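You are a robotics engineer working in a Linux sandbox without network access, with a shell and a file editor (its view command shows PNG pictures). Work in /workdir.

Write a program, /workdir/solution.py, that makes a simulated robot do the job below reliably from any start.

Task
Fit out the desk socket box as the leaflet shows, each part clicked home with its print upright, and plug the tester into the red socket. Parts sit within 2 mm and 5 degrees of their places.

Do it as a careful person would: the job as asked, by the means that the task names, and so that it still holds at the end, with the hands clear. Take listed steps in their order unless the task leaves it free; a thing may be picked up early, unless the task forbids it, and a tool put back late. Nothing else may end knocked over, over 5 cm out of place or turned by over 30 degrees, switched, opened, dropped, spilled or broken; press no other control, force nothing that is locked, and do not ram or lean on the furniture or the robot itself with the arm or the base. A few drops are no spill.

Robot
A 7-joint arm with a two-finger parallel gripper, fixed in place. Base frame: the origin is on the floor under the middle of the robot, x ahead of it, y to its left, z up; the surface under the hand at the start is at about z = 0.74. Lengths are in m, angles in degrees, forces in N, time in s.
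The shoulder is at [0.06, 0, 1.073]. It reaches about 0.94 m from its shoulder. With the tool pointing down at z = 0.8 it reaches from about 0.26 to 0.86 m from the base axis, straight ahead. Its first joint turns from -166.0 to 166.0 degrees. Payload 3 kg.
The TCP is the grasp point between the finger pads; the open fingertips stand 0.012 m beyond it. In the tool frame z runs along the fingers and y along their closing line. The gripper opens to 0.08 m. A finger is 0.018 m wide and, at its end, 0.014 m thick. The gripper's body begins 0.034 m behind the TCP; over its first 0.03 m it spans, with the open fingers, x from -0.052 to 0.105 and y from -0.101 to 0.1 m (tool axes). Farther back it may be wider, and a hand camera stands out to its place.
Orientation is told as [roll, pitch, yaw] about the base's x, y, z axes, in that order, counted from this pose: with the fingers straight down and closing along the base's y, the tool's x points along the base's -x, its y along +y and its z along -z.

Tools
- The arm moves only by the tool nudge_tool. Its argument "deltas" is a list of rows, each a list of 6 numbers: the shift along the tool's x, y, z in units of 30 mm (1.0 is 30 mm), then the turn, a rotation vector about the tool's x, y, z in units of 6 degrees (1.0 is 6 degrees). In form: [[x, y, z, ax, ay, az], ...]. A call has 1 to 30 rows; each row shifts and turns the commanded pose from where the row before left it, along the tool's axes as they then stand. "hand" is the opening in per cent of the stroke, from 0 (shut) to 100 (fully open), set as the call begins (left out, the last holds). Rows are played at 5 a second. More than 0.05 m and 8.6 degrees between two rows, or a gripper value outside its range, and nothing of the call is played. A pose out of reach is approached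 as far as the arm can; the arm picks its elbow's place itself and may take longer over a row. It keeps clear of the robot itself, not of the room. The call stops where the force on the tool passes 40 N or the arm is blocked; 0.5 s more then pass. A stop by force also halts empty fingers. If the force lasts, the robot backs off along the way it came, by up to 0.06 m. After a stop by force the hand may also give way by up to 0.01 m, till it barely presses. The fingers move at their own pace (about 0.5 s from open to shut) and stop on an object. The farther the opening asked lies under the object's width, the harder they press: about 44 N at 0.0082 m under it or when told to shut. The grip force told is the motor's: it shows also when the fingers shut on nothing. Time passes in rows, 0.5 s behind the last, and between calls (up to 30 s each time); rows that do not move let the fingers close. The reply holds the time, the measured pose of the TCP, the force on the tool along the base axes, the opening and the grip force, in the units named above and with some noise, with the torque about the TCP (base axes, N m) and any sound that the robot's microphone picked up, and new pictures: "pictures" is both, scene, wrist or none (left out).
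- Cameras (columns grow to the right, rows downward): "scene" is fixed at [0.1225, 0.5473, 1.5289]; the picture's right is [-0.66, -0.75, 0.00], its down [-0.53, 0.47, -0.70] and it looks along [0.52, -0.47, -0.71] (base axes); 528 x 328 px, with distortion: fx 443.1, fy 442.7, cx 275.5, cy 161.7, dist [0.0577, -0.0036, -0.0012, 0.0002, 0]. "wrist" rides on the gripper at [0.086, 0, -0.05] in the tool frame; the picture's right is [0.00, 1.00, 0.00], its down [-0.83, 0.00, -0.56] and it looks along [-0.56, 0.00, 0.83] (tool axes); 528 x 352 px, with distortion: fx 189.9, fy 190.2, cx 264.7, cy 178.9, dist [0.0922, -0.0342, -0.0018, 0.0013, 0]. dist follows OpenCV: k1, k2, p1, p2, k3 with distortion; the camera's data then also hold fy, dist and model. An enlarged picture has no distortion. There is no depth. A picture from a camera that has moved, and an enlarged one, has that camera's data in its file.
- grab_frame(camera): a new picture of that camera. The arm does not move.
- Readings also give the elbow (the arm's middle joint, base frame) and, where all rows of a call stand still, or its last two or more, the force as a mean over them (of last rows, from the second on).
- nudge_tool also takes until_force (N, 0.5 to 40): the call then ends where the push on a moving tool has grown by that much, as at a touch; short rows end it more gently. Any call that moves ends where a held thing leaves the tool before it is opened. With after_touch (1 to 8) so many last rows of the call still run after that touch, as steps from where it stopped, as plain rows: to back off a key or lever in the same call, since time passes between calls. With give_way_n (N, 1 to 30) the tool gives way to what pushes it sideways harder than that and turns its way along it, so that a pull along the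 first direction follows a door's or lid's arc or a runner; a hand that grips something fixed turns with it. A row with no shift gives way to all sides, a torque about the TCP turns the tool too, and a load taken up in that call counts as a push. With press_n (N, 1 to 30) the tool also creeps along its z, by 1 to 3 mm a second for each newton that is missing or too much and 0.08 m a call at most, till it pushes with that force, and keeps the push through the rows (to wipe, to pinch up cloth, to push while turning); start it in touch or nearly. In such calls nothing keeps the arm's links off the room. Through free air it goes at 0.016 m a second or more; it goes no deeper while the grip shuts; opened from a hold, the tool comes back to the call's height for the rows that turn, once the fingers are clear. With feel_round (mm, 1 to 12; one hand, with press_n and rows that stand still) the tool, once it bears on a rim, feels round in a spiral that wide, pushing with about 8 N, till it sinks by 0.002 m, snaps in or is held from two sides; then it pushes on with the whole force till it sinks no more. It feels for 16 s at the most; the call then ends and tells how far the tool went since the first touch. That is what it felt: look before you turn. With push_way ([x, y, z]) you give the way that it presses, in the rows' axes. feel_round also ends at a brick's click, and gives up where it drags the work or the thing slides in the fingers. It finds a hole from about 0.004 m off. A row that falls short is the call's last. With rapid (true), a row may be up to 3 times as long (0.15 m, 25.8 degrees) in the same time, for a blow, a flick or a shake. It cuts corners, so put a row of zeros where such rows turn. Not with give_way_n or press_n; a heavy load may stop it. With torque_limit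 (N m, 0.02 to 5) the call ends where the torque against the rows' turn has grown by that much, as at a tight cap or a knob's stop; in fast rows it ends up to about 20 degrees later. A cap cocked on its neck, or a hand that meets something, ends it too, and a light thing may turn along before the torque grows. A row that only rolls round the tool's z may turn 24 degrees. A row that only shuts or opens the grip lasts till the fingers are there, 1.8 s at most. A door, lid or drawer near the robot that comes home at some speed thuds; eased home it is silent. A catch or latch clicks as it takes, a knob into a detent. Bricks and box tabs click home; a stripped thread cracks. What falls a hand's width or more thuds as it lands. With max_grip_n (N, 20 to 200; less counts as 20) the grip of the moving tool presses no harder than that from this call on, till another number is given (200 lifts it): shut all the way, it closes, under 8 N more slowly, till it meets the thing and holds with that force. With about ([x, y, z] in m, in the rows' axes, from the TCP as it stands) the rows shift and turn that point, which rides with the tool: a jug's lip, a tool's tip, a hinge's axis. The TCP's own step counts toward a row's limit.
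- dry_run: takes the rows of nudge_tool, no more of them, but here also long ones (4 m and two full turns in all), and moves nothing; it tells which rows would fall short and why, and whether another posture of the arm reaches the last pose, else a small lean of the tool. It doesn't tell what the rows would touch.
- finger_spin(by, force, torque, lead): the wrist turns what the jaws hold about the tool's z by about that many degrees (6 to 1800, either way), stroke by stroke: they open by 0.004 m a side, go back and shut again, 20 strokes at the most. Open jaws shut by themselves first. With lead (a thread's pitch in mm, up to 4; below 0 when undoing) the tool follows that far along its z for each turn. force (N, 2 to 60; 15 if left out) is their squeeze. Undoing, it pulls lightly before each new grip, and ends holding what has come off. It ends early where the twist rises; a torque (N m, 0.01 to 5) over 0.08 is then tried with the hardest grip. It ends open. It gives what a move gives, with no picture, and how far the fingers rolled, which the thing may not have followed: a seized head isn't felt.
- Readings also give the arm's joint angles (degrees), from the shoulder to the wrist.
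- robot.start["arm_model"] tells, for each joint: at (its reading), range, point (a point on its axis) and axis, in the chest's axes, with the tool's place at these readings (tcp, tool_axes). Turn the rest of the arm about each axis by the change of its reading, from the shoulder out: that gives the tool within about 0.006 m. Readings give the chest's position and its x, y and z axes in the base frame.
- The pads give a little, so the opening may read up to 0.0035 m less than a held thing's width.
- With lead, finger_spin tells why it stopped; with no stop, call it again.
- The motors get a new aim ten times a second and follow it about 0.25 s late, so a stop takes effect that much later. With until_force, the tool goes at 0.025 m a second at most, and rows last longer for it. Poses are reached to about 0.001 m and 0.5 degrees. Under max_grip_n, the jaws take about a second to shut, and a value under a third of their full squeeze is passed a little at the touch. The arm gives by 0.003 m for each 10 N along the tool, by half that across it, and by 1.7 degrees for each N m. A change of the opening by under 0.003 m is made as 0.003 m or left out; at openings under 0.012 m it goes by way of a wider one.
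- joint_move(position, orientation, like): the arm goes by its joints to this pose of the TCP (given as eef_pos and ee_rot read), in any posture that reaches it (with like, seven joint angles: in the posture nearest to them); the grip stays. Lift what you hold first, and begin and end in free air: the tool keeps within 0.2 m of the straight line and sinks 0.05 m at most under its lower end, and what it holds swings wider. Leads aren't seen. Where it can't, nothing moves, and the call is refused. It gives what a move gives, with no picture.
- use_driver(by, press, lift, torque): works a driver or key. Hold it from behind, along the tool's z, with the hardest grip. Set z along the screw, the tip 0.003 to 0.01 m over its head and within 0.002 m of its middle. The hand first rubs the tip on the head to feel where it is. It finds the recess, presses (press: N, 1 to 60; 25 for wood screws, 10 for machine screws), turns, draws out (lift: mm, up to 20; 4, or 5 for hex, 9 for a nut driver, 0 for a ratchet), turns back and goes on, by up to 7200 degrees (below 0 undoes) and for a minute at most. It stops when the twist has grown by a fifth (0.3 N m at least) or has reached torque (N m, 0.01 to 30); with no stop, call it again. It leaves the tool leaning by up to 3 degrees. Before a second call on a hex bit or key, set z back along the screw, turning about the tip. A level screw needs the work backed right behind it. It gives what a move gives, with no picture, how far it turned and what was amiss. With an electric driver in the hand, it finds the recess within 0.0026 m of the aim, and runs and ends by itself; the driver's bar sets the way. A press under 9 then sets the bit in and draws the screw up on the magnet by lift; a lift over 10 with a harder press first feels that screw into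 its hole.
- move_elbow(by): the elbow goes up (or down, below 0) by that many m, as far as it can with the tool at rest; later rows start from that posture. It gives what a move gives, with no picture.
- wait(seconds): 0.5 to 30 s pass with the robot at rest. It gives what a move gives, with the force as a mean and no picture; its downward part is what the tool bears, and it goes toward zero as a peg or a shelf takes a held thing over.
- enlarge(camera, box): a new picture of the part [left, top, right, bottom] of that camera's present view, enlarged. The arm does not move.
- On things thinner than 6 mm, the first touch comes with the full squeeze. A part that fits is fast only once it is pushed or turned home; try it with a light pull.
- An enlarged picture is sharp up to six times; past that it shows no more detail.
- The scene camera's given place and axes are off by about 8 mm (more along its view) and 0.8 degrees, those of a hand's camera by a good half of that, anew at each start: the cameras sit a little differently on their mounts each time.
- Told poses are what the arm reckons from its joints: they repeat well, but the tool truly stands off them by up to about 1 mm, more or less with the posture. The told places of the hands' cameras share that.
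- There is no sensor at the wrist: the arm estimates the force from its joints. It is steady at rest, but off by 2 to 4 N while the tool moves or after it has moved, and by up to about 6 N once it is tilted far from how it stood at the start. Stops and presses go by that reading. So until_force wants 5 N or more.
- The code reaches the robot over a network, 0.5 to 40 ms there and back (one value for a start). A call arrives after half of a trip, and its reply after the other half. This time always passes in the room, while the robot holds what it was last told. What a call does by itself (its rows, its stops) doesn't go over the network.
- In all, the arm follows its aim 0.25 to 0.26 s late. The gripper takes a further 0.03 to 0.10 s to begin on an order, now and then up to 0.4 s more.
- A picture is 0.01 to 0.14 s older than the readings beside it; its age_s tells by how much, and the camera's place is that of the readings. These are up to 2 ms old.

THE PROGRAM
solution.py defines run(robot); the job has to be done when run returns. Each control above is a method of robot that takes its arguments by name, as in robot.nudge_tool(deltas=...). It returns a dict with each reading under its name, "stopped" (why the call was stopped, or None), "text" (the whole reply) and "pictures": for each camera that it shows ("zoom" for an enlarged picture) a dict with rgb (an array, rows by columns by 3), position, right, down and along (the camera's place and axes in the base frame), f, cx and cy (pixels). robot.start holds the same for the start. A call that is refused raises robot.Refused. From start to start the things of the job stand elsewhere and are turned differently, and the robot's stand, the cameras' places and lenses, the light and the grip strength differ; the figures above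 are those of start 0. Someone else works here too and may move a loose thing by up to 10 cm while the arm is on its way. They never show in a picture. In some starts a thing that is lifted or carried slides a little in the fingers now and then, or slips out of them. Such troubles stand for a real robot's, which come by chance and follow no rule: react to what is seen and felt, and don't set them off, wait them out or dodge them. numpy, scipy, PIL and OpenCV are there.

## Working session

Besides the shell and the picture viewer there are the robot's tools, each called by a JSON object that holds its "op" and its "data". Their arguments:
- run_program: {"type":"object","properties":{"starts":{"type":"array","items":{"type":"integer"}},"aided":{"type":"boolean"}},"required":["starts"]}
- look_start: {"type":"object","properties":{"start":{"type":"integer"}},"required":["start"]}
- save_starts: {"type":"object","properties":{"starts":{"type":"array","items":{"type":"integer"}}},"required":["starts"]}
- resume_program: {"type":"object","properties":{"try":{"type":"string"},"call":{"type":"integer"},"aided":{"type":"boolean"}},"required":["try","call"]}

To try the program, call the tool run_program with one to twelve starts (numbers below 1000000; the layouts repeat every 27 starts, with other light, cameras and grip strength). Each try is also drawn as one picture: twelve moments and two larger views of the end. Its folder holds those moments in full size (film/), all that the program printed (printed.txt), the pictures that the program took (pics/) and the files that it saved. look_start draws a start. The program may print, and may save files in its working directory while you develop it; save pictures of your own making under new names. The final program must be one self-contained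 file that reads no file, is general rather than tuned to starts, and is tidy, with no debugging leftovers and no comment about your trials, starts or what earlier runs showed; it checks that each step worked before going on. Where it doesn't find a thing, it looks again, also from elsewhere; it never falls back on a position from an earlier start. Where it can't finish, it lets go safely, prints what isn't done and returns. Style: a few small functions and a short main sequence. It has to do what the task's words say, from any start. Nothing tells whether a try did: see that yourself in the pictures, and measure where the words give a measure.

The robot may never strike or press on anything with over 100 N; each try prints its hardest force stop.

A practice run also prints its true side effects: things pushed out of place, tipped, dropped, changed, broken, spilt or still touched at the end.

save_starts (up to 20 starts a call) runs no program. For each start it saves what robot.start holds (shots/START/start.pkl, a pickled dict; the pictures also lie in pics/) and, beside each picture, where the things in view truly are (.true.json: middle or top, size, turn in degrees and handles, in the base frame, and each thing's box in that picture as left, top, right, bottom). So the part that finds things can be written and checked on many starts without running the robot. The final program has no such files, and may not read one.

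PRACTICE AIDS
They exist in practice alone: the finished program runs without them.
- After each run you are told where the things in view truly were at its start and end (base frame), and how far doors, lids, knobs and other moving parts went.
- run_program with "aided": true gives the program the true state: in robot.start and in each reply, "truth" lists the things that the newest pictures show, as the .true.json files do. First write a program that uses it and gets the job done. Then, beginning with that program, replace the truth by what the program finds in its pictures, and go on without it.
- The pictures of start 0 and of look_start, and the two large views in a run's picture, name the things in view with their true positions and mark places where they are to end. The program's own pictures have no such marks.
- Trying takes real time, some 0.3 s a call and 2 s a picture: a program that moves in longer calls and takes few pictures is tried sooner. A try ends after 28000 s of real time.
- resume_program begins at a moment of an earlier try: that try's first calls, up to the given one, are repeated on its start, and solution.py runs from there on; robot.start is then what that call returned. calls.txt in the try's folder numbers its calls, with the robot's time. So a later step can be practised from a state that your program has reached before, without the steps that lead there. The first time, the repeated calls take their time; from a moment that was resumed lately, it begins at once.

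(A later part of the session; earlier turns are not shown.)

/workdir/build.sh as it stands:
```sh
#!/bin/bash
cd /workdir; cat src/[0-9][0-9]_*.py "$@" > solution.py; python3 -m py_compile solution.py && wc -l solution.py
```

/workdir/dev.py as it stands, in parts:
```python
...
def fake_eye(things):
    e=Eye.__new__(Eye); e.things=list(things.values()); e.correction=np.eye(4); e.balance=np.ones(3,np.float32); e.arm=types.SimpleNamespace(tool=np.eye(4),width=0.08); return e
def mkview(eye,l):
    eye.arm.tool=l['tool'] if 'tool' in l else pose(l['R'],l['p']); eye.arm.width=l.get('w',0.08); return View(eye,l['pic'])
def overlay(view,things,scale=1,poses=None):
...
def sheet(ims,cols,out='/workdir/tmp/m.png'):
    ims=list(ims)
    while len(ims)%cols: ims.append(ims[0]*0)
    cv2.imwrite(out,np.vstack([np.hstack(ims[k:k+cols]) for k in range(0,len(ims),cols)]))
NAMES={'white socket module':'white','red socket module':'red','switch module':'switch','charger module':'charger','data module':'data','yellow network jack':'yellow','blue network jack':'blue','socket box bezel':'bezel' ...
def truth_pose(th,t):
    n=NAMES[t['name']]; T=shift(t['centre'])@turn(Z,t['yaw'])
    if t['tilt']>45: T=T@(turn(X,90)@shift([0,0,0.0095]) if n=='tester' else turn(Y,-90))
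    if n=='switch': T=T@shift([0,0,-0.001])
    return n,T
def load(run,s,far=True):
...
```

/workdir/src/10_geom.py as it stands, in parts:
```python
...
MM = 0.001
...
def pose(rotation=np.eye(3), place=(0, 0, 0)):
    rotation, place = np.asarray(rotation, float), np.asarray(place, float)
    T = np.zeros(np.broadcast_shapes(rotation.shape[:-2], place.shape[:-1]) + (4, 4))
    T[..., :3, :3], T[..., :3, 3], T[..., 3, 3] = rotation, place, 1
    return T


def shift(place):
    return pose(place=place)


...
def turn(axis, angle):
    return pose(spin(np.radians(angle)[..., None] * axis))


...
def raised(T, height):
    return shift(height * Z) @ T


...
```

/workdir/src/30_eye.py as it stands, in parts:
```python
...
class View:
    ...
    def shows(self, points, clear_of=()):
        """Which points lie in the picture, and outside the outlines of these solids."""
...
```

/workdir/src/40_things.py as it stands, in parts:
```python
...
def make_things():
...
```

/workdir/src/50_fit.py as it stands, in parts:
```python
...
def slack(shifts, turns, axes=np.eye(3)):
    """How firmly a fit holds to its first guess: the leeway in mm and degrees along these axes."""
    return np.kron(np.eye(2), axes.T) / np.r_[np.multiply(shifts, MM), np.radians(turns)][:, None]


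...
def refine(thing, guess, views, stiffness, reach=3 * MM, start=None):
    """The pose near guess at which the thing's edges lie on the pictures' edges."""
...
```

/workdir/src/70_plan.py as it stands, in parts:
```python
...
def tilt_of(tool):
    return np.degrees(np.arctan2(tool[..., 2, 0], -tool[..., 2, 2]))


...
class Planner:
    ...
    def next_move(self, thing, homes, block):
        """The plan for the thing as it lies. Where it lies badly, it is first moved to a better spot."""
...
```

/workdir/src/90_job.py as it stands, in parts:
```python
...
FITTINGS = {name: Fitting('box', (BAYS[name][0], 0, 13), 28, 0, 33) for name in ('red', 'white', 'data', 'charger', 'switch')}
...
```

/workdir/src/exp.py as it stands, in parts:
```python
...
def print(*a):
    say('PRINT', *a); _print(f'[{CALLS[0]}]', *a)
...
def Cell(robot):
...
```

```bash
cd /workdir && for s in 0 1 2 3 4 5 6 7 8 9; do echo "== $s"; grep -E "measure_box [bN]|find_loose|PRINT|real" runs/010_start$s/trace.txt | sed -E 's/ tilt / t/g; s/ z 0\.[0-9]+//g; s/ yaw [-0-9.]+\/[-0-9.]+//g; s/  +/ /g'; done
```

```text
== 0
[11] measure_box box:[664.3 145.6 759. ] yaw -89.60 corr [ 0.5 -3.5 0.6 -10.5 1.1 6.5] (0.7s)
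[17] find_loose block:[ 577.5 -165.5 751.7] | bezel: d[ 0.4 1.5 -0.5] t0.0/0 | white: d[-0.6 0.8 -1.1] t0.0/0 | red: d[-0.7 -0.2 -1.8] t0.0/0 | data: d[-0.3 2. -0.5] t0.0/0 | charger: d[ 1.4 -0.3 -1.5] t90.0/90 | switch: d[ 0.5 1.6 -0.7] t90.0/90 | yellow: d[ 0.7 -0.8 -2.1] t90.0/90 | blue: d[ 1.2 -0.1 -1.8] t90.0/90 | tester: d[ 1.5 0.6 -1.2] t90.0/90 (13.3s)
[17] real 84 cpu 16
== 1
[11] measure_box box:[665.5 145. 758.6] yaw -90.02 corr [ 0.4 -1.8 8.5 -9.8 -2.3 -2.2] (0.7s)
[17] find_loose block:[ 575.1 -165.6 752.2] | bezel: d[ 0.3 -0.9 -2. ] t0.0/0 | white: d[ 0.6 -1.4 -1.6] t0.0/0 | red: d[ 0.4 -1. -1.7] t0.0/0 | data: d[ 0.9 0.1 -0.7] t0.0/0 | charger: d[-0.1 -1.2 -1.5] t90.0/90 | switch: d[ 0.8 -1.2 -2. ] t90.0/90 | yellow: d[-0.6 -1. -1.1] t90.0/90 | blue: d[-0.1 -0.6 -0.4] t90.0/90 | tester: d[-0.1 -1.2 -1.2] t90.0/90 (13.5s)
[17] real 84 cpu 16
== 2
[11] measure_box box:[664.3 45.1 759.6] yaw -89.27 corr [-3.6 4. 3.6 6.6 3.1 -7.6] (0.6s)
[17] find_loose block:[ 576.6 -266.5 752.9] | bezel: d[-4.6 1.6 -0.7] t0.0/0 | white: d[-5.1 2.9 -0.5] t0.0/0 | red: d[-3.5 -1.2 -0.3] t0.0/0 | data: d[-2.1 -2.1 1.5] t90.0/0 | charger: d[-5.1 -2.4 -0.2] t90.0/90 | switch: d[-4.8 -1. -0.1] t90.0/90 | yellow: d[-2.2 -0.7 1.1] t90.0/90 | blue: d[0.3 1.2 0.6] t90.0/90 | tester: d[ 1.9 0.7 -1. ] t90.0/90 (13.5s)
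[17] real 71 cpu 16
== 3
[11] measure_box box:[579.9 502.7 759.1] yaw -44.81 corr [ 2.4 -0.9 -5.9 6. -8.2 -5.8] (0.7s)
[17] find_loose block:[735.8 219.3 752.1] | bezel: d[-0.4 0.3 -1.1] t0.0/0 | white: d[ 1. 0.6 -1. ] t0.0/0 | red: d[-0.4 -0.6 -0.9] t0.0/0 | data: d[ 0.2 0.3 -0.5] t0.1/0 | charger: d[-1.1 0.2 -0.6] t90.0/90 | switch: d[-0.6 -0.5 -0.9] t90.0/90 | yellow: d[ 0.3 0.1 -0.8] t90.0/90 | blue: d[ 0.1 0.5 -0.7] t90.0/90 | tester: d[-11.8 -7.2 1.3] t90.0/90 (13.1s)
[17] real 74 cpu 16
== 4
[11] measure_box box:[438.4 574. 759.7] yaw -44.87 corr [ 0.3 -2.9 -5.3 4.1 2.9 -8.6] (0.7s)
[17] find_loose block:[594.9 290.7 753.6] | bezel: d[ 0.6 1.3 -0.8] t0.0/0 | white: d[ 1.1 1.2 -0.3] t0.1/0 | red: d[ 0.4 0.6 -0.5] t0.0/0 | data: d[1.6 1.5 0.9] t0.0/0 | charger: d[ 0.5 1.5 -0.7] t90.0/90 | switch: d[-0.2 1.1 -0.6] t90.0/90 | yellow: d[1.7 1. 0.5] t90.0/90 | blue: d[0.6 0. 0.7] t90.0/90 | tester: d[ 9.9 10. 1.9] t90.0/90 (14.6s)
[17] real 80 cpu 17
== 5
[11] measure_box box:[581.2 430.3 758.6] yaw -44.76 corr [ 0.1 -3.9 -0.4 -3. 3. -2.5] (0.7s)
[17] find_loose block:[738.5 147.6 751.2] | bezel: d[ 1.1 -0.9 -1.7] t0.0/0 | white: d[ 1.7 -1.7 -2. ] t0.0/0 | red: d[ 0.9 -2.3 -1. ] t0.0/0 | data: d[ 2.6 -0.4 -1.4] t0.0/0 | charger: d[ 0.7 -2.4 -1.6] t90.0/90 | switch: d[ 1.1 -1.1 -1.6] t90.0/90 | yellow: d[ 1.5 -0.3 -1.4] t90.0/90 | blue: d[ 0.8 -0.2 -1.7] t90.0/90 | tester: d[ 2.5 -0.3 -1.6] t90.0/90 (13.3s)
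[17] real 67 cpu 16
== 6
[11] measure_box box:[254.8 665.4 758.5] yaw -0.42 corr [ 4. -2.5 0.9 0.8 0.1 3.9] (0.7s)
[17] find_loose block:[564.4 573. 751.3] | bezel: d[-0.9 0.7 -1.4] t0.0/0 | white: d[ 0.9 -1.2 -1. ] t0.0/0 | red: d[ 0.6 -0.1 -1.7] t0.0/0 | data: d[ 0.5 -2.2 -1.6] t180.0/0 | charger: d[-0.5 0.9 -1.2] t90.0/90 | switch: d[ 0.2 -0.8 -1.8] t90.0/90 | yellow: d[ 0.7 -0.9 -1.2] t90.0/90 | blue: d[-2.1 -2.5 -0.2] t90.0/90 | tester: d[11.4 0.7 0.1] t90.0/90 (13.3s)
[17] real 73 cpu 16
== 7
[11] measure_box box:[666. 95.8 759.4] yaw -89.77 corr [ 3.5 3.2 1.9 -1.4 -1.2 -2.1] (0.7s)
[17] find_loose block:[ 576.3 -214.8 752.7] | bezel: d[ 0.8 0.4 -0.6] t0.0/0 | white: d[ 0.1 -0.5 0.3] t0.0/0 | red: d[-0.3 0.1 -0.2] t0.0/0 | data: d[ 2. 0. -1.] t0.0/0 | charger: d[ 0.4 0.7 -0.5] t90.0/90 | switch: d[-0.8 0.7 -0.7] t90.0/90 | yellow: d[ 1.5 0.2 -0.1] t90.0/90 | blue: d[ 0.2 0.8 -0. ] t90.0/90 | tester: d[ 0.9 -0.8 -1.4] t90.0/90 (13.3s)
[17] real 81 cpu 16
== 8
[11] measure_box box:[666.3 95.3 759.8] yaw -89.25 corr [-0.4 0.8 3.3 10.4 1.7 -2.4] (0.6s)
[17] find_loose block:[ 578.5 -217. 752.3] | bezel: d[ 1.4 -2.8 -0.1] t0.0/0 | white: d[-2.2 -2.2 0.5] t0.0/0 | red: d[-4.2 -1.1 -0.6] t0.0/0 | data: d[ 1.5 0. -0.3] t0.0/0 | charger: d[-0.1 -0.2 -0.4] t90.0/90 | switch: d[-0.4 0.7 0.2] t90.0/90 | yellow: d[ 0. -2.1 0.8] t90.0/90 | blue: d[-1.5 2. -0.9] t90.0/90 | tester: d[1.8 1.3 1.3] t90.0/90 (13.4s)
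[17] real 71 cpu 16
== 9
[11] measure_box box:[ 54.5 666.6 759.9] yaw -0.24 corr [ -0.9 0.6 1.7 -10. -4.1 7.1] (0.6s)
[17] find_loose block:[365.5 576.1 752.6] | bezel: d[ 0.5 2.2 -0. ] t0.0/0 | white: d[-0.3 1.8 0.1] t0.1/0 | red: d[-0.1 1.8 -0. ] t0.0/0 | data: d[0.2 1.2 0.1] t0.0/0 | charger: d[ 0.1 1.5 -0.6] t90.0/90 | switch: d[ 1.4 2.4 -0. ] t90.0/90 | yellow: d[-0.5 1.7 0.1] t90.0/90 | blue: d[-0.5 1.2 0.5] t90.0/90 | tester: d[ 3.8 5.2 -6.6] t90.0/103 (13.2s)
[17] real 78 cpu 15
```

```bash
cd /workdir && cat >> dev.py <<'E'
def state_cell(path):
    s=pickle.load(open(path,'rb')); c=Cell(types.SimpleNamespace(start=s['start']))
    for n,T in s['poses'].items(): c.things[n].pose=T
    c.eye.correction,c.eye.balance,c.fixed=s['corr'],s['balance'],[c.things[n] for n in s['fixed']]
    c.desk.height,c.desk.corner,c.desk.bare=s['desk'][0],s['desk'][1],s['desk'][2].astype(np.float32)
    c.arm.aim=c.arm.tool=s['aim']; c.arm.posture=s['posture']
    return c
def loadlog(d):
    L=pickle.load(open(f'/workdir/runs/{d}/log.pkl','rb'))
    for l in L: l['pic']['rgb']=cv2.imdecode(l['pic']['rgb'],1)
    return L
def logview(l,th=None):
    th=th or make_things(); eye=fake_eye(th); eye.correction=l['corr']; eye.balance=l['balance']
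    for n,T in l['poses'].items(): th[n].pose=T
    return th,mkview(eye,l)
E
cat > t7.py <<'E'
from dev import *
import sys
for d in sys.argv[1:]:
    c=state_cell(d+'/state_red.pkl'); th=c.things; out=d[-7:]+': '; t0=time.time()
    L=loadlog(d.split('/')[-1])
    for l in L:
        for t in l['truth']:
            if t['name'] in NAMES:
                n,P=truth_pose(th,t)
                if P[:3,2]@th[n].pose[:3,2]<0.9 and t['tilt'] in (0,90): th[n].pose=raised(P,c.desk.height-0.74)
    for name,f in FITTINGS.items():
        thing=th[name]; host=th[f.host]; seat=shift(np.array(f.place)*MM); seats=[seat,seat@turn(Z,180)] if thing.dark_foot else [seat]
        out+=f' {name}'
        for k in range(5):
            homes=[(0,raised(host.pose@T,f.let_go*MM)) for T in seats]
            try: p=c.planner.next_move(thing,homes,th['block'])
            except Setback as e: out+=' NOWAY'; thing.pose=host.pose@seat; break
            A,B=thing.pose@p.grip,p.goal@p.grip
            home=any(p.goal is h for _,h in homes); kind='H' if home else 'B' if np.linalg.norm(p.goal[:2,3]-th['block'].pose[:2,3])<0.01 else 'D'
            out+=f' {kind}{p.cost:.1f}({tilt_of(A):.0f},{tilt_of(B):.0f})'
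            thing.pose=p.goal
            if home: thing.pose=host.pose@seat; break
    print(out,f'{time.time()-t0:.0f}s',flush=True)
E
python3 t7.py runs/010_start{0,1,2,3,4,5,6,7,8,9}
```

```text
_start0:  red H0.6(-0,-0) white H0.7(-0,0) data H0.7(0,-0) charger D4.1(-0,0) B1.7(45,-45) H0.8(-0,0) switch D1.1(10,10) B1.7(45,-45) H0.7(-0,0) yellow D1.8(-0,0) B3.5(45,-45) H1.2(-0,0) blue B3.5(45,-45) H1.2(-0,0) bezel D3.4(-20,-20) H1.2(0,0) tester B2.0(45,-45) H0.0(-0,0) 16s
_start1:  red H0.6(0,-0) white D1.8(45,45) H0.7(0,-0) data H1.1(10,10) charger B2.9(45,-45) H0.8(0,-0) switch D0.8(-0,0) B1.6(45,-45) H0.7(-0,-0) yellow D1.5(0,0) B3.4(45,-45) H1.2(0,-0) blue D4.7(0,0) B3.1(45,-45) H1.2(-0,-0) bezel D3.1(0,0) H1.3(0,-0) tester B4.7(45,-45) H0.0(-0,-0) 17s
_start2:  red H0.7(0,0) white D1.4(30,30) H0.7(0,0) data H0.7(0,0) charger B1.8(45,-45) H0.8(-0,-0) switch B2.1(45,-45) H0.7(0,0) yellow D1.8(-0,0) B3.2(45,-45) H1.2(-0,0) blue B4.0(45,-45) H1.2(-0,0) bezel H1.3(0,0) tester D0.9(0,0) B1.5(45,-45) H0.0(-0,-0) 13s
_start3:  red H0.7(0,0) white H0.8(-0,0) data H0.7(-0,-0) charger D6.6(10,10) B1.7(40,-50) H0.8(0,-0) switch B3.7(45,-45) H0.7(-0,0) yellow NOWAY blue D2.4(-10,-10) B3.2(45,-45) H1.2(0,0) bezel D3.1(20,20) H1.2(0,0) tester B2.0(45,-45) H0.0(-0,-0) 14s
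_start4:  red H0.7(0,0) white H0.7(-0,0) data H0.7(-0,-0) charger D4.4(10,10) B1.6(45,-45) H0.8(-0,0) switch D3.9(-0,0) B1.7(45,-45) H0.7(-0,0) yellow B4.2(45,-45) H1.2(0,0) blue D3.9(30,30) B3.5(45,-45) H1.2(0,0) bezel D3.1(20,20) H1.3(0,-0) tester B4.4(45,-45) H0.0(-0,0) 18s
_start5:  red H0.6(-0,0) white H0.7(0,-0) data H0.7(-0,-0) charger B1.7(40,-50) H0.8(-0,-0) switch D4.5(0,0) B1.7(40,-50) H0.7(-0,-0) yellow D6.6(0,0) B3.2(45,-45) H1.2(0,0) blue D2.1(-10,-10) B3.2(45,-45) H1.2(0,0) bezel H1.9(10,10) tester B1.7(45,-45) H0.0(0,0) 14s
_start6:  red H0.7(-0,-0) white H1.7(20,20) data H0.7(0,-0) charger D3.4(0,0) B1.9(45,-45) H0.8(-0,0) switch D1.6(10,10) B1.9(45,-45) H0.7(-0,-0) yellow D6.1(20,20) B3.2(45,-45) H1.2(-0,-0) blue B4.5(45,-45) H1.2(-0,-0) bezel H1.2(-0,-0) tester B2.5(45,-45) H0.0(-0,-0) 14s
_start7:  red H0.7(0,0) white H0.7(0,0) data H0.7(-0,-0) charger D1.0(0,0) B2.2(40,-50) H0.8(0,-0) switch B4.0(45,-45) H0.7(-0,0) yellow D3.7(-20,-20) B3.2(45,-45) H1.2(0,0) blue D3.2(0,0) B3.2(45,-45) H1.2(0,-0) bezel H3.3(20,20) tester D1.4(20,20) B1.4(45,-45) H0.0(0,0) 17s
_start8:  red H0.6(0,-0) white H0.7(0,0) data H0.7(0,0) charger D1.7(20,20) B2.7(40,-50) H0.8(-0,-0) switch B5.7(40,-50) H0.7(0,0) yellow B3.8(45,-45) H1.2(0,0) blue D1.7(-0,0) B3.2(45,-45) H1.2(-0,0) bezel H1.2(0,0) tester B3.0(45,-45) H0.0(-0,0) 14s
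_start9:  red H0.7(0,-0) white H0.7(0,0) data H0.7(-0,-0) charger B1.7(40,-50) H0.8(0,-0) switch B5.5(40,-50) H0.7(0,0) yellow B3.3(45,-45) H1.2(0,0) blue B3.4(40,-50) H1.2(0,0) bezel D3.9(10,10) H1.2(0,0) tester NOWAY 11s
```

```bash
cd /workdir && ./build.sh src/exp.py
```

```text
1480 solution.py
```

{"op": "run_program", "data": {"starts": [0,2], "aided": true}}

```text
start 0: the program ran to its end; ended at 228 s after 199 calls; force stops 0; side effects: sb usb is still touched; picture: runs/011_start0/film.png
truly, at the start (base frame, m): white socket module middle [0.642, 0.388, 0.761], turned 168.0 degrees; red socket module middle [0.472, 0.25, 0.761], turned 83.0 degrees; switch module middle [0.74, 0.266, 0.751], turned 31.0 degrees; charger module middle [0.578, 0.148, 0.751], turned 102.0 degrees; data module middle [0.836, 0.106, 0.761], turned -99.0 degrees; yellow network jack middle [0.548, -0.067, 0.747], turned 144.0 degrees; blue network jack middle [0.488, 0.111, 0.747], turned -164.0 degrees; socket box bezel middle [0.844, 0.3, 0.746], turned 92.0 degrees; socket tester middle [0.731, -0.123, 0.757], turned -131.0 degrees
truly, at the end (base frame, m): white socket module middle [0.665, 0.198, 0.773], turned -90.0 degrees; red socket module middle [0.665, 0.145, 0.773], turned -90.0 degrees; switch module middle [0.74, 0.266, 0.751], turned 31.0 degrees; charger module middle [0.575, -0.165, 0.799], turned -90.0 degrees; data module middle [0.665, 0.061, 0.773], turned -90.0 degrees; yellow network jack middle [0.548, -0.067, 0.747], turned 144.0 degrees; blue network jack middle [0.488, 0.111, 0.747], turned -164.0 degrees; socket box bezel middle [0.844, 0.3, 0.746], turned 92.0 degrees; socket tester middle [0.731, -0.123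, 0.757], turned -131.0 degrees
[199] Setback: the charger does not go into the wooden block.
Traceback (most recent call last):
  File "solution.py", line 1473, in run
    _run(_Robot(robot, START[0]))
    ~~~~^^^^^^^^^^^^^^^^^^^^^^^^^
  File "solution.py", line 1373, in run
    fit(cell, name)
    ~~~^^^^^^^^^^^^
  File "solution.py", line 1450, in fit
    return _fit(cell, name)
  File "solution.py", line 1363, in fit
    raise Setback('held')
<run_path>.Setback: held

start 2: the program ran to its end; ended at 208 s after 182 calls; force stops 0; side effects: sb usb is still touched; picture: runs/011_start2/film.png
truly, at the start (base frame, m): white socket module middle [0.87, 0.31, 0.761], turned 172.0 degrees; red socket module middle [0.536, 0.191, 0.761], turned -126.0 degrees; switch module middle [0.507, 0.285, 0.751], turned -9.0 degrees; charger module middle [0.397, 0.267, 0.751], turned -25.0 degrees; data module middle [0.5, 0.06, 0.761], turned -145.0 degrees; yellow network jack middle [0.605, -0.132, 0.747], turned -127.0 degrees; blue network jack middle [0.716, -0.257, 0.747], turned 15.0 degrees; socket box bezel middle [0.758, 0.249, 0.746], turned -95.0 degrees; socket tester middle [0.788, -0.209, 0.757], turned 0.0 degrees
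truly, at the end (base frame, m): red socket module middle [0.665, 0.045, 0.773], turned 90.0 degrees; switch module middle [0.507, 0.285, 0.751], turned -9.0 degrees; charger module middle [0.578, -0.267, 0.796], turned -93.0 degrees; data module middle [0.665, -0.039, 0.773], turned -90.0 degrees; yellow network jack middle [0.605, -0.132, 0.747], turned -127.0 degrees; blue network jack middle [0.716, -0.257, 0.747], turned 15.0 degrees; socket tester middle [0.788, -0.209, 0.757], turned 0.0 degrees
[182] Setback: the charger does not go into the wooden block.
Traceback (most recent call last):
  File "solution.py", line 1473, in run
    _run(_Robot(robot, START[0]))
    ~~~~^^^^^^^^^^^^^^^^^^^^^^^^^
  File "solution.py", line 1373, in run
    fit(cell, name)
    ~~~^^^^^^^^^^^^
  File "solution.py", line 1450, in fit
    return _fit(cell, name)
  File "solution.py", line 1363, in fit
    raise Setback('held')
<run_path>.Setback: held
```

```bash
cd /workdir && sed -n '/==== fit red/,/==== fit data/p' runs/011_start0/trace.txt | sed -E 's/  +/ /g; s/\[ /[/g; s/ \]/]/g' | cut -c1-200; tail -1 runs/011_start0/trace.txt
```

```text
[17] ==== fit red
[18] fit/locate/inspect/go_to_any/travel/swing t35 [481.9 258.7 889.3] err [0. 0. 0.] [0. 0. 0.] F [-0.7 -1. 0.6] w80.0 
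[19] pic 9 fit/fit/locate/inspect/recheck/look/enlarge
[19] find_loose (0.0s)
[20] pic 10 fit/fit/locate/inspect/look/enlarge
[20] inspect red: d[-1.3 1.3 0.3] tilt 0.1/0 yaw 83.4/83.0 z 0.761 q0.90 (0.4s)
[20] plan red socket cost 0.6 grip [0. 0. 22.5] span 45 tilts -0 -0 goal [0.664 0.146 0.773] (0.8s)
[21] fit/take/grip t37 [481.9 258.6 889.2] err [0.3 -0.1 0.4] [-0.06 0.08 -0.1] F [-0.7 -1. 0.6] w63.0 
[22] fit/take/travel/swing t40 [471.2 251.4 836.7] err [0. 0. 0.] [0. 0. 0.] F [-1. -0.8 -1.1] w63.0 
[23] fit/take/travel/glide t41 [471.3 251.4 834.2] err [0.6 0.1 0.4] [-0.11 -0.08 -0.06] F [-0.6 0.6 -1.8] w63.0 
[24] pic 11 fit/fit/take/check_place/look/enlarge
[24] check_place red: d[-1.6 1. 0.3] tilt 0.4/0 yaw 83.4/83.0 z 0.761 q0.87 (0.0s)
[25] fit/take/settle/glide t42 [470.4 250.8 823.9] err [0.2 -0.2 0.1] [-0. -0.18 -0.13] F [0.1 -0.5 -0.5] w63.0 
[26] fit/take/sink/glide t45 [470.3 251. 784.4] err [0.1 -0. 0.6] [-0. -0.18 -0.13] F [1.2 0.3 -0.2] w63.0 
[27] fit/take/grip t46 [470.3 251.1 784.5] err [0.1 0.1 0.7] [0.1 -0.19 -0.13] F [1.2 0.4 -0.2] w44.5 
[28] fit/take/glide t48 [470.3 251. 814.5] err [0.1 -0. 0.7] [-0. -0.18 -0.13] F [0. -2.3 -1.] w44.5 
[29] fit/enter/travel/glide t48 [470.2 250.8 868.8] err [-0. -0.2 0.1] [-0. -0.18 -0.13] F [0.1 -1.7 -1.6] w44.5 
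[30] fit/enter/travel/swing t53 [663.5 145.7 868.5] err [0. 0. 0.] [0. 0. 0.] F [-0.7 0.6 -2.6] w44.5 
[31] fit/enter/travel/glide t54 [663.9 145.8 836.1] err [-0.1 -0.1 0.3] [0.01 -0. -0.13] F [1.1 -0.4 -1.7] w44.5 
[32] pic 12 fit/fit/enter/check_hold/look/enlarge
[32] check_hold red: d[-0.6 0.6 -0.2] tilt 0.4/1 yaw -90.4/-90.0 z 0.813 grip [0.8 1.4 23.4] q0.74 (0.2s)
[33] pic 13 fit/fit/enter/check_place/look/enlarge
[33] check_place box:[664.5 145.4 759.9] q0.84 (0.1s)
[34] fit/enter/settle/glide t55 [666. 144.2 826.9] err [0.2 -0.4 0.1] [-0.23 0. -0.25] F [0.5 -1.5 -1.1] w44.5 
[35] fit/enter/settle/glide t55 [666.3 145. 826.5] err [0.6 0.1 -0.2] [0.01 -0.3 0.07] F [1.4 -2. -1.] w44.5 
[36] fit/enter/settle/glide t56 [665.7 144.3 826.5] err [0.3 -0.3 -0.3] [0.02 0.19 0.24] F [1.1 -2.1 -1.2] w44.5 
[37] fit/enter/settle/glide t57 [665.7 144.7 827.2] err [0.3 -0.2 0.2] [-0.23 0.07 -0.08] F [0.4 -0.2 -0.7] w44.5 
[38] fit/enter/sink/glide t58 [665.5 144.7 818.5] err [0.1 -0.2 -0.] [-0.23 0.17 -0.08] F [0.1 -0.5 -0.4] w44.5 
[39] fit/sink/glide t60 [666.2 144.8 800.1] err [0.8 -0.1 -0.4] [-0.23 0.17 -0.08] F [-0.3 -0.8 -1.9] w44.5 
[40] fit/sink/glide t63 [666.4 144.8 796.6] err [1. -0.1 10.1] [-0.13 0.37 0.02] F [-7.9 -4.9 19.6] w44.5 snap 
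[41] fit/let_go/glide t64 [666.4 144.8 796.6] err [0. 0. 0.] [-0. 0. -0.] F [1.1 -2.5 -1.1] w44.5 
[42] fit/let_go/grip t64 [666.4 144.8 796.6] err [0. 0. 0.] [-0. 0. -0.] F [1. -2.5 -0.9] w54.5 
[43] fit/let_go/glide t66 [666.7 145. 836.9] err [0.3 0.2 0.3] [-0. 0. -0.] F [0.2 -1. -1.] w54.5 
[43] ==== fit white
[44] fit/locate/inspect/go_to_any/travel/swing t68 [625.2 381.8 887.8] err [0. 0. 0.] [0. 0. 0.] F [0.9 -1.7 0.8] w54.5 
[45] pic 14 fit/fit/locate/inspect/recheck/look/enlarge
[45] find_loose (0.0s)
[46] pic 15 fit/fit/locate/inspect/look/enlarge
[46] inspect white: d[-0.9 0.5 0.5] tilt 0.0/0 yaw -12.4/168.0 z 0.761 q0.89 (0.4s)
[46] plan white socket cost 0.7 grip [0. 0. 22.5] span 45 tilts 0 -0 goal [0.665 0.199 0.773] (0.7s)
[47] fit/take/grip t69 [625.5 381.3 887.7] err [0.3 0.3 -0.1] [0. -0. -0.1] F [0.2 -1.4 -1.2] w62.5 
[48] fit/take/travel/swing t70 [641.1 388.4 836.] err [0. 0. 0.] [0. 0. 0.] F [0. -1.6 -1.] w62.5 
[49] fit/take/travel/glide t71 [640.7 388.7 833.6] err [-0.5 0.2 -0.4] [-0.04 -0.11 0.09] F [0.5 -2.8 -0.5] w62.5 
[50] pic 16 fit/fit/take/check_place/look/enlarge
[50] check_place white: d[-0.6 0.6 0.5] tilt 0.1/0 yaw -12.4/168.0 z 0.761 q0.89 (0.0s)
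[51] fit/take/settle/glide t72 [641.6 388.1 824.3] err [0.2 -0.5 0.3] [-0.05 -0.14 0.14] F [0.5 -1. -1.2] w62.5 
[52] fit/take/settle/glide t73 [640.7 388.7 824.1] err [-0.5 -0.3 0.2] [-0.09 -0.23 0.24] F [1.5 -0.4 -0.4] w62.5 
[53] fit/take/settle/glide t74 [641.6 389.2 824.] err [-0.1 0.2 0.2] [0.18 0.11 -0.26] F [0.2 -1.4 0.3] w62.5 
[54] fit/take/settle/glide t74 [642.2 388.5 824.2] err [0.6 -0.1 0.4] [0.05 -0.12 0.01] F [-0.4 0.1 -1.6] w62.5 
[55] fit/take/sink/glide t77 [641.3 388.5 784.3] err [-0.3 -0.1 0.5] [0.07 -0.02 0.01] F [0.7 -2.1 -1.5] w62.5 
[56] fit/take/grip t79 [641.2 388.5 784.3] err [-0.4 -0.1 0.5] [0.07 -0.02 0.01] F [0.9 -2.1 -1.4] w44.5 
[57] fit/take/glide t80 [641.1 388.6 813.7] err [-0.5 0. -0.1] [-0.03 0. 0.01] F [-0.2 -3.5 -3.] w44.5 
[58] fit/enter/travel/glide t81 [640.3 388.3 867.9] err [-1.3 -0.3 -0.2] [-0. 0.1 0.01] F [0.3 -1.4 -1.9] w44.5 
[59] fit/enter/travel/swing t84 [665. 198.2 868.2] err [0. 0. 0.] [0. 0. 0.] F [-0.9 -2.3 -1.4] w44.5 
[60] fit/enter/travel/glide t85 [665.1 198.7 835.4] err [0.5 0.4 -0.3] [0.23 0.05 -0.35] F [-0.9 -0.3 -3.] w44.5 
[61] pic 17 fit/fit/enter/check_hold/look/enlarge
[61] check_hold white: d[-0.9 0.6 0.9] tilt 0.2/0 yaw 89.6/-90.0 z 0.812 grip [-2. -1. 22.5] q0.75 (0.1s)
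[62] pic 18 fit/fit/enter/check_place/look/enlarge
[62] check_place box:[664.1 145.7 759.9] q0.68 (0.0s)
[63] fit/enter/settle/glide t86 [665.1 196.9 825.7] err [-0.1 0.1 -0.2] [-0.3 0.07 -0.25] F [0.3 0.2 0.] w44.5 
[64] fit/enter/settle/glide t87 [665. 196.9 825.6] err [-0.3 0.2 -0.5] [-0.11 -0.28 0.17] F [-0.2 -1.6 -1.1] w44.5 
[65] fit/enter/settle/glide t88 [665.2 196.9 826.5] err [-0.2 0.3 0.1] [0.26 -0.12 -0.19] F [1.4 -3.2 -1.4] w44.5 
[66] fit/enter/settle/glide t88 [665.3 196.7 826.2] err [-0.1 0.2 0.2] [-0.16 -0.07 0.14] F [0.6 -0.8 -0.9] w44.5 
[67] fit/enter/sink/glide t90 [665.1 196.8 817.6] err [-0.3 0.3 0.1] [-0.16 -0.07 0.14] F [1.3 -0.8 -0.7] w44.5 
[68] fit/sink/glide t92 [665.1 197.1 799.5] err [-0.3 0.6 0.] [-0.16 -0.07 0.14] F [1.1 -0.8 -0.8] w44.5 
[69] fit/sink/glide t95 [665. 197.1 796.4] err [-0.4 0.6 10.9] [-0.26 -0.07 -0.06] F [-0.1 -1.6 -0.3] w44.5 snap stopped in row 10: the force on the tool changed by as much as was asked; the commanded
[70] fit/let_go/glide t96 [665. 197.1 796.4] err [0. 0. 0.] [0. 0. 0.] F [-0.3 -1.8 -0.8] w44.5 
[71] fit/let_go/grip t96 [665.1 197.1 796.5] err [0.1 0. 0.1] [0. 0. 0.] F [0.1 -1.5 0.3] w54.5 
[72] fit/let_go/glide t98 [665.6 196.2 836.3] err [0.6 -0.9 -0.1] [0. 0. 0.] F [0.2 0.5 -1.9] w54.5 
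[72] ==== fit data
[199] real 174 cpu 22
```

```bash
cd /workdir && cat > show.py <<'E'
# show.py run_startK "[pics]" cols scale : logged pictures with the poses as they stood at the NEXT logged picture
from dev import *
import sys
L=loadlog(sys.argv[1]); ims=[]; sc=float(sys.argv[4]) if len(sys.argv)>4 else 1
for k in eval(sys.argv[2]):
    l=L[k]; nxt=L[min(k+1,len(L)-1)]; th,v=logview(l)
    if 'check_hold' in l['tag'] or 'inspect' in l['tag'] or 'recheck' in l['tag']:
        for n,T in nxt['poses'].items():
            if T is not None and not (nxt['held'] and not l['held']): th[n].pose=T
    if 'check_place' in l['tag']:
        for t in th.values():
            if t.pose is not None and t.name!=l['held'] and v.shows(t.pose[None,:3,3])[0]: t.pose=refine(t,t.pose,[v],slack([2,2,1],[.1,.1,1]))
    im=overlay(v,[t for t in th.values()] if len(sys.argv)<6 else [])
    cv2.putText(im,f"{k} {l['tag'].split('/')[-3]}",(4,14),0,0.5,(0,255,255),1); ims.append(cv2.resize(im,None,fx=sc,fy=sc,interpolation=cv2.INTER_AREA))
sheet(ims,int(sys.argv[3]))
E
python3 show.py 011_start0 "[10,11,12,13,17,18]" 3; grep -E "check_|plan|inspect [a-z]" runs/011_start0/trace.txt | grep -v pic | tail -22 | sed -E 's/  +/ /g'
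```

```text
[99] check_place box:[664.7 146. 760.1] q0.84 (0.0s)
[106] check_hold data: d[-0.5 0.7 0.1] tilt 0.6/0 yaw -89.8/-90.0 z 0.813 grip [ 1. -0.5 23.6] q0.74 (0.2s)
[107] check_place box:[664.6 145.9 760. ] q0.86 (0.0s)
[118] inspect charger: d[-1.7 0.3 0.7] tilt 90.1/90 yaw -94.9/102.0 z 0.751 q0.92 (0.3s)
[118] plan charger cost 3.7 grip [18.6 0. 0. ] span 45 tilts 0 0 goal [0.504 0.373 0.75 ] (1.5s)
[122] check_place charger: d[-1.3 0.5 0.7] tilt 90.1/90 yaw -84.6/102.0 z 0.751 q0.94 (0.0s)
[133] check_hold charger: d[-0.4 0.7 0.7] tilt 90.5/90 yaw -29.1/74.0 z 0.762 grip [18.9 0.4 0.1] q0.75 (0.1s)
[145] inspect charger: d[-0.8 -0.3 0.9] tilt 90.1/90 yaw -23.3/150.0 z 0.751 q0.92 (0.3s)
[145] plan charger cost 1.6 grip [ 9.6 0. 10. ] span 45 tilts 45 -45 goal [ 0.573 -0.165 0.787] (0.6s)
[149] check_place charger: d[ 0.2 -0.2 0.4] tilt 90.1/90 yaw -22.6/150.0 z 0.751 q0.91 (0.0s)
[157] check_hold charger: d[-0.8 0. 1. ] tilt 0.8/1 yaw -90.4/-90.0 z 0.799 grip [9.9 0.9 8.6] q0.84 (0.0s)
[158] check_place block:[ 573.6 -164.9 754. ] q0.87 (0.0s)
[163] check_hold charger: d[-1.3 0.2 1. ] tilt 0.4/1 yaw -90.3/-90.0 z 0.799 grip [9.8 1. 8.2] q0.82 (0.0s)
[164] check_place block:[ 573.7 -164.6 754.3] q0.87 (0.0s)
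[171] check_hold charger: d[-1.4 0.6 0.7] tilt 0.2/1 yaw -89.8/-90.0 z 0.798 grip [10.1 0.8 8.5] q0.81 (0.0s)
[172] check_place block:[ 573.6 -164.6 754.1] q0.87 (0.0s)
[176] check_hold charger: d[-1. 0.6 0.7] tilt 0.2/0 yaw -89.8/-90.0 z 0.8 grip [10.5 1. 6.7] q0.82 (0.0s)
[177] check_place block:[ 573.7 -164.8 754. ] q0.87 (0.0s)
[184] check_hold charger: d[-1.1 0.2 1.1] tilt 0.1/0 yaw -90.0/-90.0 z 0.798 grip [10.4 0.9 6.6] q0.82 (0.0s)
[185] check_place block:[ 573.6 -165. 753.9] q0.88 (0.0s)
[192] check_hold charger: d[-1.1 0.9 0.7] tilt 0.0/0 yaw -90.1/-90.0 z 0.798 grip [10.6 1. 6.9] q0.82 (0.0s)
[193] check_place block:[ 573.8 -164.9 754. ] q0.87 (0.0s)
```

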